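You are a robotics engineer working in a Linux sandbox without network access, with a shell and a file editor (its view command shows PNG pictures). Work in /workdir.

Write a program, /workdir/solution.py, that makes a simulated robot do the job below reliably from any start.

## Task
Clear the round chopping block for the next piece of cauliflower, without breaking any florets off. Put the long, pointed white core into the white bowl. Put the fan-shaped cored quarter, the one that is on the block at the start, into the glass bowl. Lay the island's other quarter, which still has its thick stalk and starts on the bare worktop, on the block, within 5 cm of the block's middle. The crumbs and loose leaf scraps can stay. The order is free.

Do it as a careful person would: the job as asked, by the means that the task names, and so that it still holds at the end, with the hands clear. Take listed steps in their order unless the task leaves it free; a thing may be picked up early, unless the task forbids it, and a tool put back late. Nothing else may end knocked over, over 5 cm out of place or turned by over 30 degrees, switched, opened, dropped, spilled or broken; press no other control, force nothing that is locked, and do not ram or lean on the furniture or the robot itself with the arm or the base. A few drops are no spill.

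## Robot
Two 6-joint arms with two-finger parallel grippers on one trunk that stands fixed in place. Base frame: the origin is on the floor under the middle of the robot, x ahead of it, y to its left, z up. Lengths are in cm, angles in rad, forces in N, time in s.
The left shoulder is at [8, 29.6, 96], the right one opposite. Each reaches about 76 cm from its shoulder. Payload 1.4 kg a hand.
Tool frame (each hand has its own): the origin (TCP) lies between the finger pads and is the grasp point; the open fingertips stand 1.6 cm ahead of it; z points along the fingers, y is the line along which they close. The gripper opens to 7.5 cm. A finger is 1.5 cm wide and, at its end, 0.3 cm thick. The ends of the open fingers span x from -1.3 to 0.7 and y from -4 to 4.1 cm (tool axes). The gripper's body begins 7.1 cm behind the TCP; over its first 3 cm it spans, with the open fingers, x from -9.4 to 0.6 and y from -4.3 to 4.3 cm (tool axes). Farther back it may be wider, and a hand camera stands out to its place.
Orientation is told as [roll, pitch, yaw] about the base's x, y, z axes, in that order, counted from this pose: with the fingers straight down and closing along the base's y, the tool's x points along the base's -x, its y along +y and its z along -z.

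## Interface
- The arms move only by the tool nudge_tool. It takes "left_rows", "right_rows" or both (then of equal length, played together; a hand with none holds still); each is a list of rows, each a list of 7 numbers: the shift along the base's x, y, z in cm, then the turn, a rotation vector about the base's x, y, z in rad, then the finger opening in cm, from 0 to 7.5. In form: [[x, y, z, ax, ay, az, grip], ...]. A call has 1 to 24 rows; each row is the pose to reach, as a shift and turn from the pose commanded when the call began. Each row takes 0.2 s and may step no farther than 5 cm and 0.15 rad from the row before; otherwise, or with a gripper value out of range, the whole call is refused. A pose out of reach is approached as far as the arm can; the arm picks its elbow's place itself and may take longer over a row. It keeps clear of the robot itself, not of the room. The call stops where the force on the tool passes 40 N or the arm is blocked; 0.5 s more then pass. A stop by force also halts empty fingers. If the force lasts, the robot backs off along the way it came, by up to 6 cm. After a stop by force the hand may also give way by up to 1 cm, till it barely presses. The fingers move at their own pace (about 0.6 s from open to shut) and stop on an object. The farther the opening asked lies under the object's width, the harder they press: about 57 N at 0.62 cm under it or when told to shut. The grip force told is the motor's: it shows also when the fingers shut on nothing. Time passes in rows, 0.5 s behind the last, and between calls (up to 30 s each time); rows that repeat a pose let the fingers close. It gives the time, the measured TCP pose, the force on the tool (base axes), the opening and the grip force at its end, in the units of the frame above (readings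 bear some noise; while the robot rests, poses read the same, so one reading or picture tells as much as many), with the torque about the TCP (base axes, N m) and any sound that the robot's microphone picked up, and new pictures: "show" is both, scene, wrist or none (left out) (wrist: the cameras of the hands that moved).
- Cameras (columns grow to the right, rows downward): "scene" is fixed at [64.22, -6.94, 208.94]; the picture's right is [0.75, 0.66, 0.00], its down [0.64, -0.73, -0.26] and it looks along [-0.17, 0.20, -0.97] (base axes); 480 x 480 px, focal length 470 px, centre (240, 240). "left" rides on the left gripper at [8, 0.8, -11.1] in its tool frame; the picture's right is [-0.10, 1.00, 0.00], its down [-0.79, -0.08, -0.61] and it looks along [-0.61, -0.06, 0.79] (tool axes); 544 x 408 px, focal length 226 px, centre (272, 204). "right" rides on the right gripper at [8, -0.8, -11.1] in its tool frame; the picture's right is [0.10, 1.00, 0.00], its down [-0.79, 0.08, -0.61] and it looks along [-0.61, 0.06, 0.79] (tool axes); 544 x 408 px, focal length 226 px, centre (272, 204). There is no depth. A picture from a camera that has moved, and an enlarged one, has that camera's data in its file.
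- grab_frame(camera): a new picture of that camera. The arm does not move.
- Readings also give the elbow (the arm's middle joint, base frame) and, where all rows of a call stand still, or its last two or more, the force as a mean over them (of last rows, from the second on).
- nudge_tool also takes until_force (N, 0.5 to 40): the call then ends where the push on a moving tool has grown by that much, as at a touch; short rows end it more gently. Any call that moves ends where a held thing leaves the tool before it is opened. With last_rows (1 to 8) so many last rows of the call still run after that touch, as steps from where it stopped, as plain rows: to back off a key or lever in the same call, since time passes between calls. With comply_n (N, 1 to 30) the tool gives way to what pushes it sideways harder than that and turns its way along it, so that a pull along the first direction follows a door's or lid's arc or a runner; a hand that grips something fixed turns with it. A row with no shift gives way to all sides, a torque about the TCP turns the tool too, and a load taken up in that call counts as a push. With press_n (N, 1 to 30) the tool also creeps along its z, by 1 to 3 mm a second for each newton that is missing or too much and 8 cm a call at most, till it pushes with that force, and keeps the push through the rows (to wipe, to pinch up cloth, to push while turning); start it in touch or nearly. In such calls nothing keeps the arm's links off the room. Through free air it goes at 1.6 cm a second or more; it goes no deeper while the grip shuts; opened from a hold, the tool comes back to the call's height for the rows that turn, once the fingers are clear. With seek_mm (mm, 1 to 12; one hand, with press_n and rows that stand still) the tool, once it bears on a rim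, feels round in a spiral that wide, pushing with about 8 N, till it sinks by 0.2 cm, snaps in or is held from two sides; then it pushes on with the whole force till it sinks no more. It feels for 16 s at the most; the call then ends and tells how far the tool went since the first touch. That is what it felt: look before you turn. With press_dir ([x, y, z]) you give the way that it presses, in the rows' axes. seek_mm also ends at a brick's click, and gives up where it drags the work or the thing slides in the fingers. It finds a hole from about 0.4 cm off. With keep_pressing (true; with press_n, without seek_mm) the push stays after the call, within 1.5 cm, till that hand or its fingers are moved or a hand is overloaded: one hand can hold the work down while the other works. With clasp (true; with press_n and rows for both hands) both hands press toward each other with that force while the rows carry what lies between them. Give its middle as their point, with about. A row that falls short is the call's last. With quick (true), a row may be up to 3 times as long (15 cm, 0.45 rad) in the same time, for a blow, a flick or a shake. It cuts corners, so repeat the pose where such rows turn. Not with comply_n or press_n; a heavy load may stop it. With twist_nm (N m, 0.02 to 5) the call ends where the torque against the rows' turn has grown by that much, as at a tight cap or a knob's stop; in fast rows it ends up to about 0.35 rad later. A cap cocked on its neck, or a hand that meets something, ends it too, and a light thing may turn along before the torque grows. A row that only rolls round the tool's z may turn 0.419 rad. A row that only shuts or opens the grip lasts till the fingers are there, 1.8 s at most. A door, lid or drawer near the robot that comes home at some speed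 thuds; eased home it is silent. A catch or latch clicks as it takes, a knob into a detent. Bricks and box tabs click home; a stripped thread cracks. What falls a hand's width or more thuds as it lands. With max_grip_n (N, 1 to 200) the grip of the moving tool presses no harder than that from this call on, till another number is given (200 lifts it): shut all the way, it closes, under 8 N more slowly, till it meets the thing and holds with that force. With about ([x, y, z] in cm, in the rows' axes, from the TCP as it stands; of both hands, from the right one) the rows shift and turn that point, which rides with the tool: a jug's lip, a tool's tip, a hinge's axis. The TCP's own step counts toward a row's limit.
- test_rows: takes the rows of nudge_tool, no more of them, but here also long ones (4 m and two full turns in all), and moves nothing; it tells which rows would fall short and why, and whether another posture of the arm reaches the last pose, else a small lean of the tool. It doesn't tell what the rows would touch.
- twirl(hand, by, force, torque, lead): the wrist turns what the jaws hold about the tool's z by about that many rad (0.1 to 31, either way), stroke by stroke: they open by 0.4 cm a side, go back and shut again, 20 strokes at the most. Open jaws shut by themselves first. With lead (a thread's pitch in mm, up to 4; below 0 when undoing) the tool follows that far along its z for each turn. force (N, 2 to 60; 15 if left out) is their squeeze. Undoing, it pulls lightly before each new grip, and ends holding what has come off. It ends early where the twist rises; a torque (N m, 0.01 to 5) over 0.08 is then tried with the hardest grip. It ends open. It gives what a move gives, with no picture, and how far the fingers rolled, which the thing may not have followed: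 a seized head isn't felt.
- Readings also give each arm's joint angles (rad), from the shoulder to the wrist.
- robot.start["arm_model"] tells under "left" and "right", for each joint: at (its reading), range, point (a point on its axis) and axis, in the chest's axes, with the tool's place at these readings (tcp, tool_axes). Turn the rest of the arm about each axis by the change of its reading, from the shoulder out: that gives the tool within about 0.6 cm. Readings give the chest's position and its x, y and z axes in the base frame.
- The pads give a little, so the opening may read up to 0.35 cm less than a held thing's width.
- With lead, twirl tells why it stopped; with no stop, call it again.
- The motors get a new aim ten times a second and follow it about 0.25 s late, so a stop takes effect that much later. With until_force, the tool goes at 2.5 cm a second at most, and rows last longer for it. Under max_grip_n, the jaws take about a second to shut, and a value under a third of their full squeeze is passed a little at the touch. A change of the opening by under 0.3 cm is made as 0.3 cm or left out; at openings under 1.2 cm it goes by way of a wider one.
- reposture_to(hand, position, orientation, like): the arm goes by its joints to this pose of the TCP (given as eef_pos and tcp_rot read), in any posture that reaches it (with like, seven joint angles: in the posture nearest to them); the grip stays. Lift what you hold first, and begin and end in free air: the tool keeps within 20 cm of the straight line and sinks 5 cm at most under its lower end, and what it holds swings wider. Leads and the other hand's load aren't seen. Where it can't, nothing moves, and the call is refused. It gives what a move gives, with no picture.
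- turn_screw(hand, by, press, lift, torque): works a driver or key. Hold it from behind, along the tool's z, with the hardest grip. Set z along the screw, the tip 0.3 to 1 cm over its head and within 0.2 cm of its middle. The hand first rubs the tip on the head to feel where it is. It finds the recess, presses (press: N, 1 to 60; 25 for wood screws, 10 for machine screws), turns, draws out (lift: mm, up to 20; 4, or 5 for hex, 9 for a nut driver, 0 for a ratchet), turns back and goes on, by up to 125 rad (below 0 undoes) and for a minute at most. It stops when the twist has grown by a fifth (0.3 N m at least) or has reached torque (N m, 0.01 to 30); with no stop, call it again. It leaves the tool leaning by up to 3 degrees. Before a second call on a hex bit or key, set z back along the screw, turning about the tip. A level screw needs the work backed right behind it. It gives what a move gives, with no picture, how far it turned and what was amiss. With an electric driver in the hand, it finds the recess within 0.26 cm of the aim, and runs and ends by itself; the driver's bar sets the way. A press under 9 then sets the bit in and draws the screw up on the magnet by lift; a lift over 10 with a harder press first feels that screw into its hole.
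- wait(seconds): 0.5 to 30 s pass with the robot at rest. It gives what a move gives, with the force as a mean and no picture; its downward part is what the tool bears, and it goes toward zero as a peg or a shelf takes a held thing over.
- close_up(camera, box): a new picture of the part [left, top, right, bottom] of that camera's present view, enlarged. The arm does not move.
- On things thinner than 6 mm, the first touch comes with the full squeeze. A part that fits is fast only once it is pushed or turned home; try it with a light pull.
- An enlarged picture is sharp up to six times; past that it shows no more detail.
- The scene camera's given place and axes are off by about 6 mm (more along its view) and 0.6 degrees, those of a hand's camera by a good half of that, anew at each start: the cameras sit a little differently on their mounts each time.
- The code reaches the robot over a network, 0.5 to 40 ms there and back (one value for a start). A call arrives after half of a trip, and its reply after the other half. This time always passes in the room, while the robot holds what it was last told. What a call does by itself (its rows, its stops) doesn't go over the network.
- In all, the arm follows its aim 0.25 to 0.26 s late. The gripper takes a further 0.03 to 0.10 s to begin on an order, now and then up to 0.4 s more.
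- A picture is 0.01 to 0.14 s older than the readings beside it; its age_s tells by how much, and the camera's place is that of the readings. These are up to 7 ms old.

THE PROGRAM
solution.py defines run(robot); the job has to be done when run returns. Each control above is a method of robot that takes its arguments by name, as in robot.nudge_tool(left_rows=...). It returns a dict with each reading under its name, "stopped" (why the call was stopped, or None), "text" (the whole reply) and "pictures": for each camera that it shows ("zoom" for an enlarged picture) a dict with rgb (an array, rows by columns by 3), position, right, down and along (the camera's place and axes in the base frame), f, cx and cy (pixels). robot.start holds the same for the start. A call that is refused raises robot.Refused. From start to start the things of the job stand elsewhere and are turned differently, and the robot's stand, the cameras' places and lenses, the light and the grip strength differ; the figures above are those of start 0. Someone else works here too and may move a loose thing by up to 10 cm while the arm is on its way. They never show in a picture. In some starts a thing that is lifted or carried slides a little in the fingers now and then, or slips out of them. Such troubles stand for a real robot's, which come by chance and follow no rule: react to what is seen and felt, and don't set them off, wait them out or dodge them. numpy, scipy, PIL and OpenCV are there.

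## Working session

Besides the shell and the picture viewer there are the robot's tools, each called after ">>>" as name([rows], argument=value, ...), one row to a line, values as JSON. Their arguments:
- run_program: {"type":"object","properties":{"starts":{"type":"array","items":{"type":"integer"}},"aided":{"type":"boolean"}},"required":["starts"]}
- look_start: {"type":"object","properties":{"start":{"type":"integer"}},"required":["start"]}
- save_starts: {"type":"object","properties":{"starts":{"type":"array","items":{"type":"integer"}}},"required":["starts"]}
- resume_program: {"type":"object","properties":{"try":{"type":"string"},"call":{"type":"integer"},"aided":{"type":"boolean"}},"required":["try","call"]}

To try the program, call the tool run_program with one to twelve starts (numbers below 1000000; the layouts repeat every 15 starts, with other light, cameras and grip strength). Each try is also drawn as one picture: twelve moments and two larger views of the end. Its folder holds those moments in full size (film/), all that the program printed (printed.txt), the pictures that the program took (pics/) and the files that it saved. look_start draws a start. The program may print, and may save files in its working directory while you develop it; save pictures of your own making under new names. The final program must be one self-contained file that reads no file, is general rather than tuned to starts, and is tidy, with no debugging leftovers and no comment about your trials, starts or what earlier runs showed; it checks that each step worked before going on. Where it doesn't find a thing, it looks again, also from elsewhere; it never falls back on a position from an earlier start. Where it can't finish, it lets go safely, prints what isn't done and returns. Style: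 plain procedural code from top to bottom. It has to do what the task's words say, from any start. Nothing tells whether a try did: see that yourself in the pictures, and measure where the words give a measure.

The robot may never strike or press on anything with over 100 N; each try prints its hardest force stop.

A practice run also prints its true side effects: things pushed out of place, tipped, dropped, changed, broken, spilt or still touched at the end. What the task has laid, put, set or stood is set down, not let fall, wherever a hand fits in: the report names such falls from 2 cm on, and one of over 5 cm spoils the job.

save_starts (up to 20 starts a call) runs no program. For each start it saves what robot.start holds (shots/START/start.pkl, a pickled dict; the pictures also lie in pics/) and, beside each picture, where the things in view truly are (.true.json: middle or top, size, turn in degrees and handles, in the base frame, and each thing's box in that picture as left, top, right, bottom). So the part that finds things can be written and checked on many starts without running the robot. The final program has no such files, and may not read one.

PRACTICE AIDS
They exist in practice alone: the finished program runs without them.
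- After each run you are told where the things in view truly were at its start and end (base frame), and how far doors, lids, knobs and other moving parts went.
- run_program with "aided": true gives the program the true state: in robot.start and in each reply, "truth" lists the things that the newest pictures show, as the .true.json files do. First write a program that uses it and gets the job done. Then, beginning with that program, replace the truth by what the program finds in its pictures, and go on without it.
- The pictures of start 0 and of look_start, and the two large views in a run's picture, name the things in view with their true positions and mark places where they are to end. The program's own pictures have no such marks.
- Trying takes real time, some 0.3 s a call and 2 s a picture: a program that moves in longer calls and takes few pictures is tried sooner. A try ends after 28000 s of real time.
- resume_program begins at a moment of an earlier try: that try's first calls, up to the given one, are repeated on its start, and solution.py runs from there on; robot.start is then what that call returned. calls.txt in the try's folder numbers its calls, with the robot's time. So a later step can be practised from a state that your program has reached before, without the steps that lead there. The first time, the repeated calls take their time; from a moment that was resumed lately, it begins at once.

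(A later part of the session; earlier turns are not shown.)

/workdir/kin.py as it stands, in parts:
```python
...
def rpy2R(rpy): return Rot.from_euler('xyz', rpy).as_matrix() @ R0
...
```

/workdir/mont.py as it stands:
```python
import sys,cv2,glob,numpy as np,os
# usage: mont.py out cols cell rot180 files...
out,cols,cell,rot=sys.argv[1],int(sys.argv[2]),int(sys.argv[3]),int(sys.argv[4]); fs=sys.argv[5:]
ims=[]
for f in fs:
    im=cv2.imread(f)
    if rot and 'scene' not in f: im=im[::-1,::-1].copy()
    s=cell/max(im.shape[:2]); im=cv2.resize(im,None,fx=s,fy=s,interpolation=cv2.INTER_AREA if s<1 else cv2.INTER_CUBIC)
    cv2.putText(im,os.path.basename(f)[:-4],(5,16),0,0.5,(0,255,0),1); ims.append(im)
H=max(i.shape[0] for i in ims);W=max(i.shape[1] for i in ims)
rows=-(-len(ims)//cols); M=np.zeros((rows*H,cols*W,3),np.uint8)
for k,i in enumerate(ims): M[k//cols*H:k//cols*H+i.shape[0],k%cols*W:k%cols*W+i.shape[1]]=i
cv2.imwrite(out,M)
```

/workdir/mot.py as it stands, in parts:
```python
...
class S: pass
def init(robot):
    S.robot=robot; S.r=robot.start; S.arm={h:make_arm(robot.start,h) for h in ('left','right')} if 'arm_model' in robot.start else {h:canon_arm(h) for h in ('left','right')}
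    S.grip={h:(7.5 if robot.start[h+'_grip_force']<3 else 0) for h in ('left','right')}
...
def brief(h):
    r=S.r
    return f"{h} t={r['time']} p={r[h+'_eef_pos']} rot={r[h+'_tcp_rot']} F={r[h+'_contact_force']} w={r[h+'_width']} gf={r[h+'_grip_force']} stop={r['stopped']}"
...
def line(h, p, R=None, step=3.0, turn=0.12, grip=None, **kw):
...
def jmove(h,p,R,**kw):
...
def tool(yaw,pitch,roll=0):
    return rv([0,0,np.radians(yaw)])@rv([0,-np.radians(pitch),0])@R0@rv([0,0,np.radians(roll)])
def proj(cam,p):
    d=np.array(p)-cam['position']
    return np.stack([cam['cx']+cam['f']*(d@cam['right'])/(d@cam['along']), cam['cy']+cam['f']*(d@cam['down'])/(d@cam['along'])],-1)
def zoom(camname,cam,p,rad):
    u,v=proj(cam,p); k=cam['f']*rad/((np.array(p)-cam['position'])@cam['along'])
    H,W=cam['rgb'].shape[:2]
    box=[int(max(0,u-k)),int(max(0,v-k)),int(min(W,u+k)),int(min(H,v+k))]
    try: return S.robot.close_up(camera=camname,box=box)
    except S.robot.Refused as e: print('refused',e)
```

View /workdir/tmp/a.png

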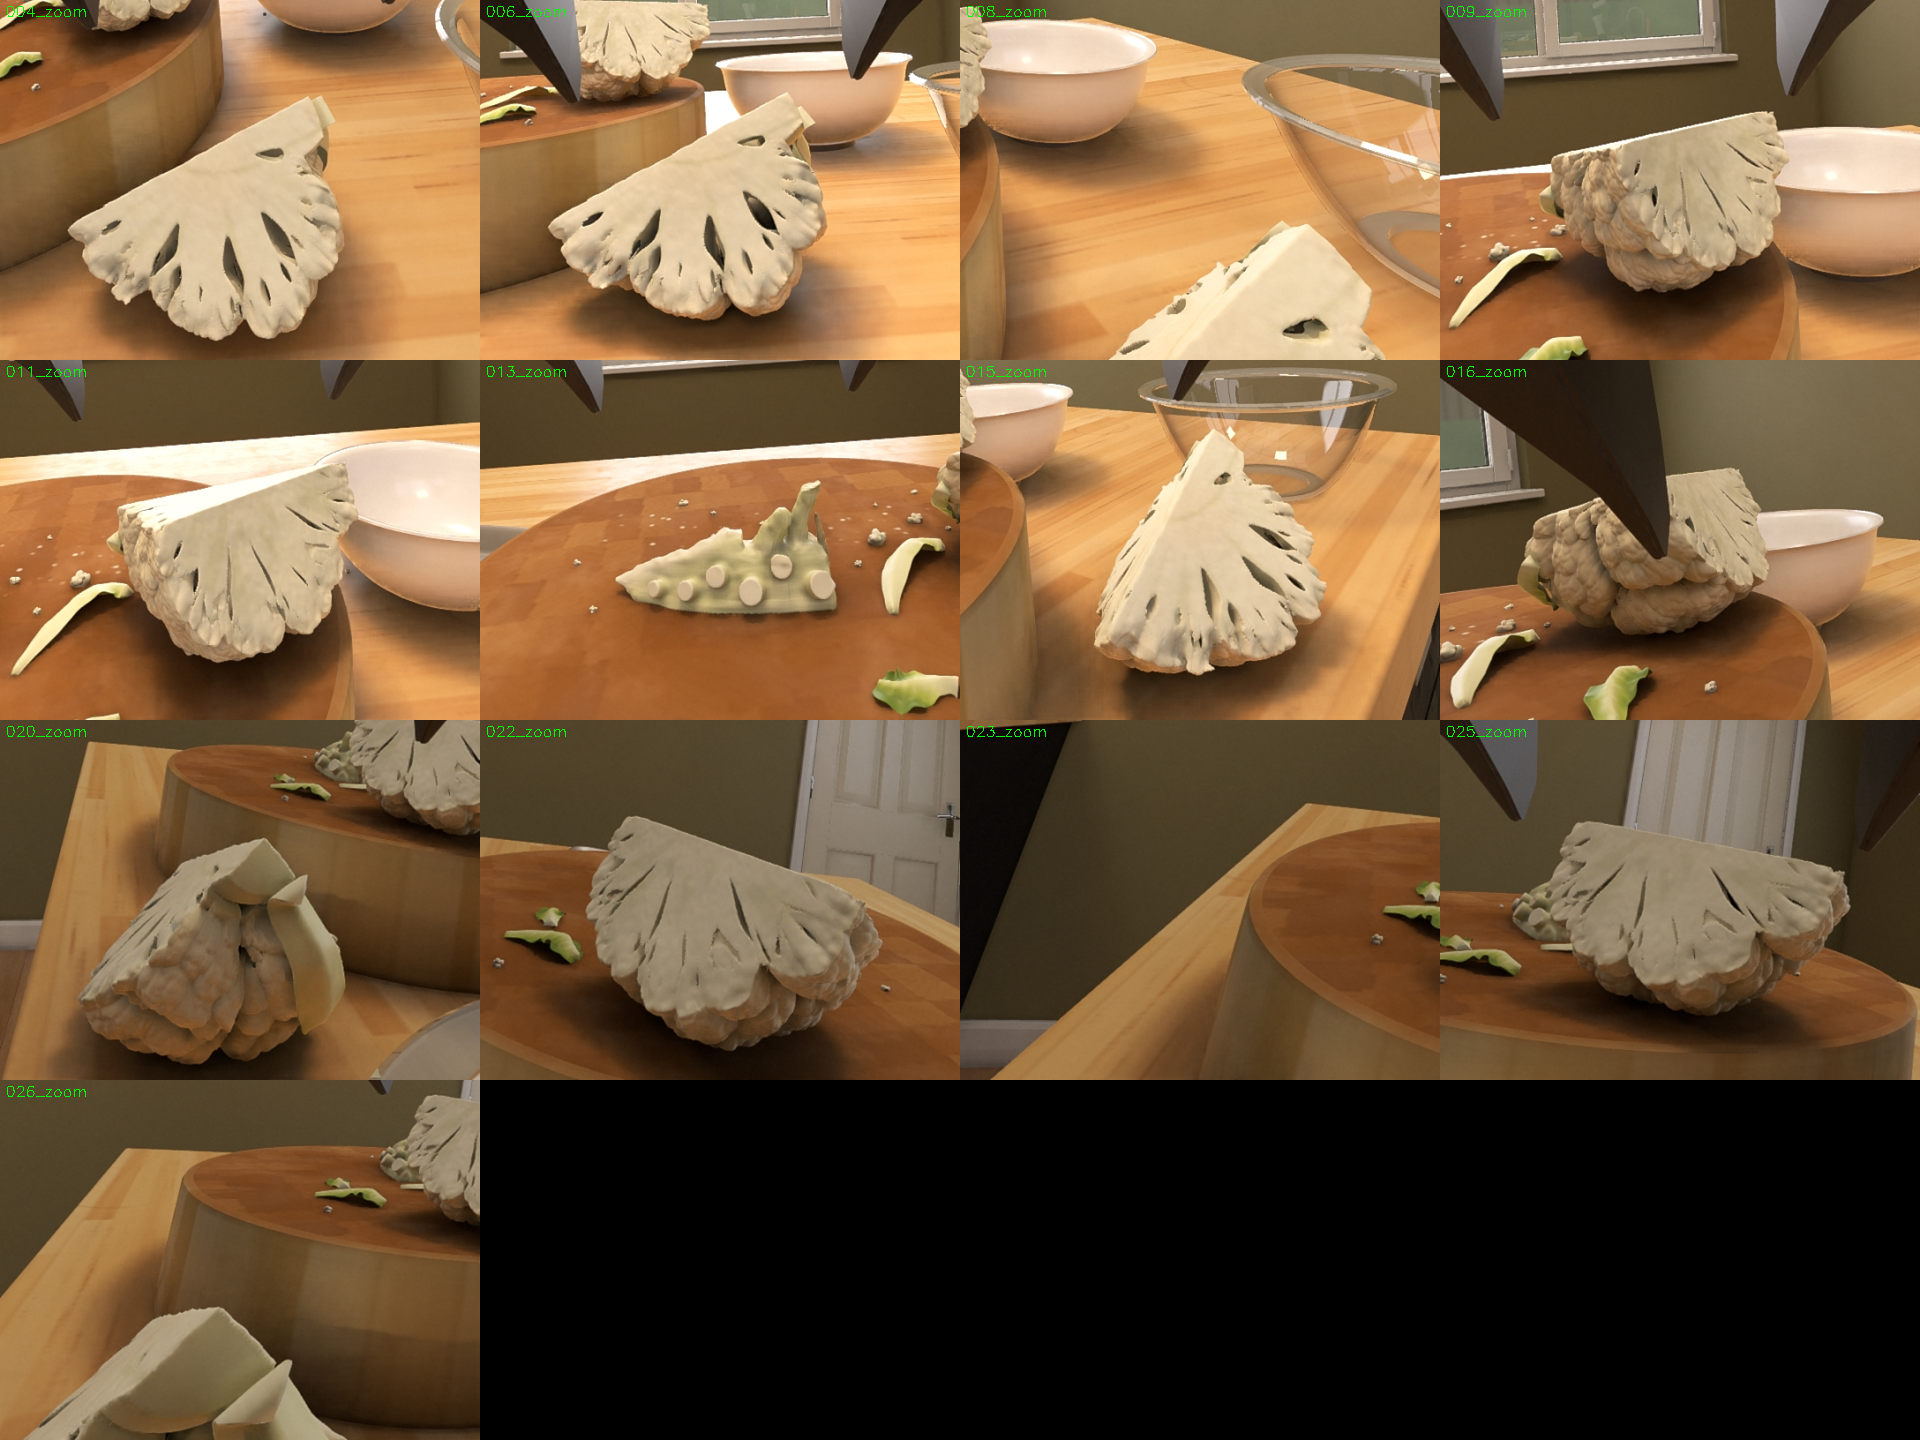

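```bash
cd /workdir; cat > exp.py <<'EOF'
def run(robot):
    init(robot)
    line('right',(30,-42,108),tool(0,35)); print(brief('right'))
    line('left',(26,46,112),tool(0,45)); print(brief('left'))
    # gripper seen by the scene camera from several sides
    for roll,grip in [(0,7.5),(90,7.5),(-90,7.5),(90,0)]:
        S.grip['left']=grip
        r=jmove('left',(58,17,125),tool(0,90,roll),show='both'); print(brief('left'), r['left_joint angles'])
        zoom('scene',r['pictures']['scene'],(49,17,125),15)
    S.grip['left']=7.5
    jmove('left',(55,10,120),tool(0,90,0))
    r=jmove('right',(48,-8,123),tool(80,55,0),show='both')
    r=jmove('left',(62,14,120),tool(0,90,90),show='both')
    robot.grab_frame(camera='right')
    r=jmove('left',(62,14,120),tool(0,90,-90),show='both')
    robot.grab_frame(camera='right')
EOF
cat kin.py mot.py exp.py > solution.py
```

```text
(no output)
```

>>> run_program(starts=[3], aided=true)

```text
start 3: the program ran to its end; ended at 36 s after 16 calls; force stops 0; side effects: none; picture: runs/004_start3/film.png
truly, at the start (base frame, cm): cauliflower core middle [56.2, 44.8, 102.0], turned 90.0 degrees; white bowl middle [70.0, 8.0, 95.9], turned 90.0 degrees; cored cauliflower quarter middle [55.4, 26.8, 105.4], turned 90.0 degrees; glass bowl middle [45.2, 1.5, 96.1], turned -86.0 degrees; cauliflower quarter middle [40.0, 18.9, 98.4], turned -90.0 degrees; chopping block top [60.0, 40.0, 99.2], turned 90.0 degrees; small leaf scrap middle [49.2, 37.6, 99.5], turned 90.0 degrees; cauliflower floret middle [39.6, 24.4, 95.1], turned -90.0 degrees; green leaf scrap middle [48.8, 32.9, 99.7], turned 90.0 degrees; cauliflower floret middle [37.3, 21.0, 94.0], turned -90.0 degrees; cauliflower floret middle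 [42.3, 21.4, 93.9], turned -90.0 degrees; cauliflower floret middle [37.2, 17.4, 94.4], turned -90.0 degrees; cauliflower floret middle [52.5, 28.6, 104.6], turned 90.0 degrees; cauliflower floret middle [37.8, 16.0, 96.5], turned -90.0 degrees; cauliflower floret middle [42.8, 17.6, 94.2], turned -90.0 degrees; cauliflower floret middle [53.5, 27.0, 102.0], turned 90.0 degrees
truly, at the end (base frame, cm): cauliflower core middle [56.2, 44.8, 102.0], turned 90.0 degrees; white bowl middle [70.0, 8.0, 95.9], turned 90.0 degrees; cored cauliflower quarter middle [55.4, 26.8, 105.4], turned 90.0 degrees; glass bowl middle [45.2, 1.5, 96.1], turned -86.0 degrees; cauliflower quarter middle [40.0, 18.9, 98.4], turned -90.0 degrees; chopping block top [60.0, 40.0, 99.2], turned 90.0 degrees; cauliflower floret middle [58.1, 21.8, 104.6], turned 90.0 degrees; cauliflower floret middle [59.6, 24.3, 102.5], turned 90.0 degrees; cauliflower floret middle [55.0, 23.3, 102.5], turned 90.0 degrees; cauliflower floret middle [59.2, 28.3, 102.1], turned 90.0 degrees; cauliflower floret middle [52.5, 28.6, 104.6], turned 90.0 degrees; cauliflower floret middle [53.5, 27.0, 102.0], turned 90.0 degrees; cauliflower floret middle [57.3, 30.2, 103.2], turned 90.0 degrees; cauliflower leaf middle [59.2, 31.4, 102.1], turned 90.0 degrees; cauliflower crumb middle [63.3, 31.8, 99.5], turned 90.0 degrees; pale leaf rib middle [56.8, 34.3, 99.8], turned 90.0 degrees
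right t=2.1 p=[29.9, -41.99, 107.77] rot=[0.0, -0.602, -0.002] F=[0.0, 2.2, -2.5] w=7.51 gf=0.1 stop=None
left t=4.1 p=[25.94, 46.12, 111.94] rot=[-0.003, -0.775, 0.003] F=[3.0, 2.3, 3.9] w=7.51 gf=0.1 stop=None
left t=7.9 p=[57.59, 16.99, 124.75] rot=[1.494, -1.558, -1.496] F=[-0.1, 0.6, 0.7] w=7.51 gf=0.0 stop=None [0.356, 0.141, 0.0, 1.388, 0.044, 1.925, -0.012]
left t=11.0 p=[58.27, 17.07, 125.86] rot=[1.579, -0.023, -1.583] F=[1.9, -0.7, 2.8] w=7.51 gf=0.2 stop=None [0.449, 0.197, 0.0, 1.461, -0.096, 2.007, -1.553]
left t=16.3 p=[58.44, 16.63, 124.19] rot=[-1.567, -0.019, 1.574] F=[4.2, -2.6, 0.8] w=7.51 gf=0.0 stop=None [0.248, 0.091, 0.0, 1.641, -0.155, 1.822, 1.553]
left t=21.5 p=[57.59, 17.37, 125.42] rot=[1.56, -0.016, -1.571] F=[-1.4, 1.1, 0.4] w=0.0 gf=41.4 stop=None [0.454, 0.173, 0.0, 1.489, -0.08, 2.025, -1.55]
unreachable right (48, -8, 123) 5.463892915119561
```

```bash
cd /workdir; P=runs/004_start3/pics; ls $P/*.png | tr '\n' ' '; python3 mont.py tmp/a.png 3 560 0 $P/*zoom.png $P/014_right.png $P/016_right.png
```

```text
runs/004_start3/pics/000_left.png runs/004_start3/pics/000_right.png runs/004_start3/pics/000_scene.png runs/004_start3/pics/003_left.png runs/004_start3/pics/003_scene.png runs/004_start3/pics/004_zoom.png runs/004_start3/pics/005_left.png runs/004_start3/pics/005_scene.png runs/004_start3/pics/006_zoom.png runs/004_start3/pics/007_left.png runs/004_start3/pics/007_scene.png runs/004_start3/pics/008_zoom.png runs/004_start3/pics/009_left.png runs/004_start3/pics/009_scene.png runs/004_start3/pics/010_zoom.png runs/004_start3/pics/012_right.png runs/004_start3/pics/012_scene.png runs/004_start3/pics/013_left.png runs/004_start3/pics/013_scene.png runs/004_start3/pics/014_right.png runs/004_start3/pics/015_left.png runs/004_start3/pics/015_scene.png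 runs/004_start3/pics/016_right.png 
```

View /workdir/tmp/a.png

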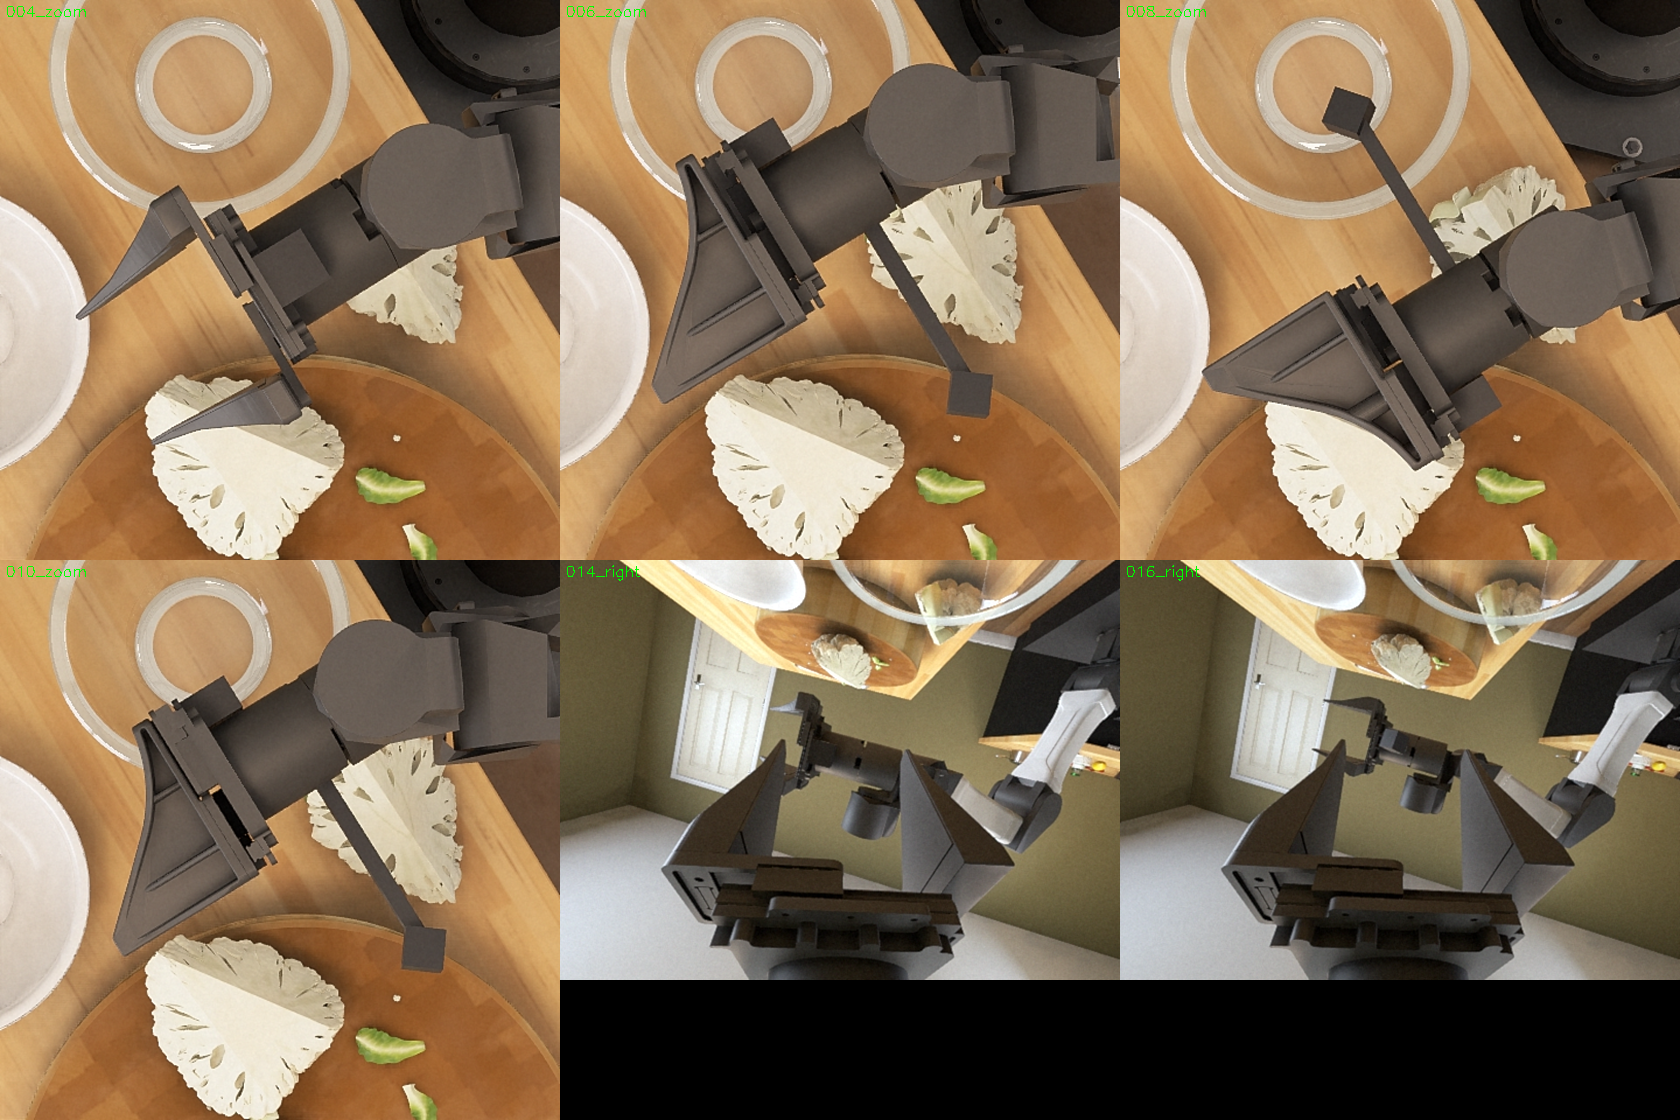

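```bash
cd /workdir; cat > util.py <<'EOF'
import json,cv2,numpy as np
exec(open('/workdir/kin.py').read()); exec(open('/workdir/mot.py').read())
def load(path):
    path=path.replace('.png','')
    c=json.load(open(path+'.json'))
    for k in ('position','right','down','along'): c[k]=np.array(c[k])
    c['rgb']=cv2.imread(path+'.png')[:,:,::-1].copy(); return c
def rectify(cam,o,a,b,ar,br,res):
    A,B=np.meshgrid(np.arange(ar[0],ar[1],res),np.arange(br[0],br[1],res))
    P=np.array(o)+A[...,None]*np.array(a)+B[...,None]*np.array(b)
    uv=proj(cam,P).astype(np.float32)-0.5
    return cv2.remap(cam['rgb'],uv[...,0],uv[...,1],cv2.INTER_LINEAR)
def grid(im,ar,br,res,st=2):
    im=im.copy()
    for x in range(int(np.ceil(ar[0])),int(ar[1])):
        if x%st==0:
            u=int((x-ar[0])/res); cv2.line(im,(u,0),(u,im.shape[0]),(0,255,255) if x==0 else (0,160,0),1); cv2.putText(im,str(x),(u+2,12),0,0.4,(0,0,255),1)
    for x in range(int(np.ceil(br[0])),int(br[1])):
        if x%st==0:
            u=int((x-br[0])/res); cv2.line(im,(0,u),(im.shape[1],u),(0,255,255) if x==0 else (0,160,0),1); cv2.putText(im,str(x),(2,u-2),0,0.4,(0,0,255),1)
    return im
def save(p,im): cv2.imwrite(p,im[:,:,::-1] if im.ndim==3 else im)
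EOF
python3 - <<'EOF'
from util import *
P='runs/004_start3/pics/'
c=load(P+'010_zoom');p=np.array([57.59, 17.37, 125.42]);R=rpy2R([1.56, -0.016, -1.571])
ar,br=(-24,4),(-13,13)
a=grid(rectify(c,p,R[:,2],R[:,0],ar,br,0.035),ar,br,0.035)
c=load(P+'004_zoom');p=np.array([57.59, 16.99, 124.75]);R=rpy2R([1.494, -1.558, -1.496])
b=grid(rectify(c,p-3*R[:,0],R[:,2],R[:,1],ar,br,0.035),ar,br,0.035)
save('tmp/a.png',np.hstack([a,b]))
EOF
```

```text
(no output)
```

View /workdir/tmp/a.png

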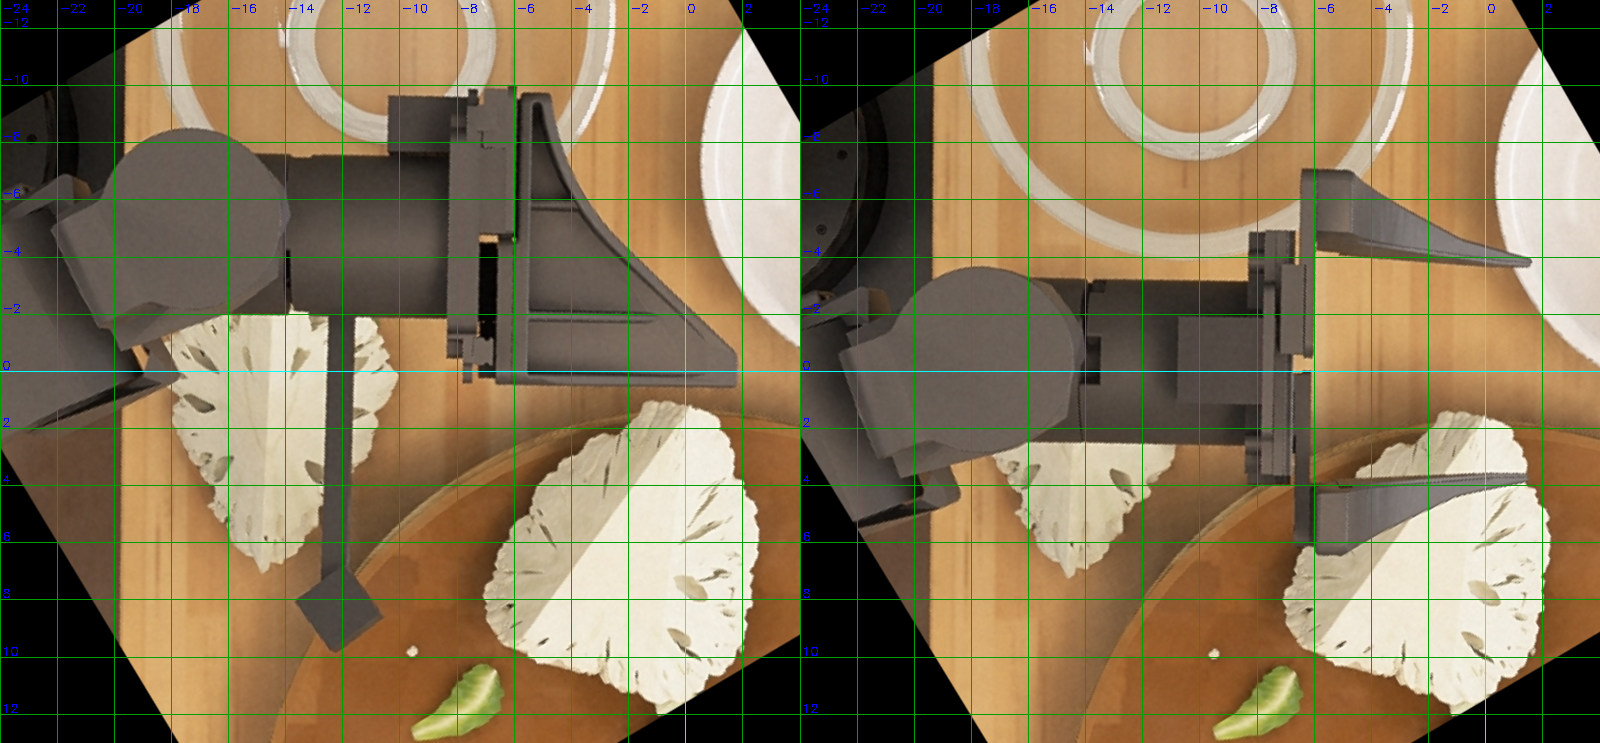

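```bash
cd /workdir; cat > exp.py <<'EOF'
def run(robot):
    init(robot)
    T={o['name']:o for o in robot.start['truth']}
    B=np.array(T['chopping block']['top'] if 'chopping block' in T else T['round chopping block']['centre']); off=np.array([B[0]-60,B[1]-40,0]); print('OFF',off)
    for p in ([40,19.5,96.5],[55.8,26,103.5],[56.2,44.8,102]):
        zoom('scene',robot.start['pictures']['scene'],np.array(p)+off,9.5)
EOF
cat kin.py mot.py exp.py > solution.py
```

```text
(no output)
```

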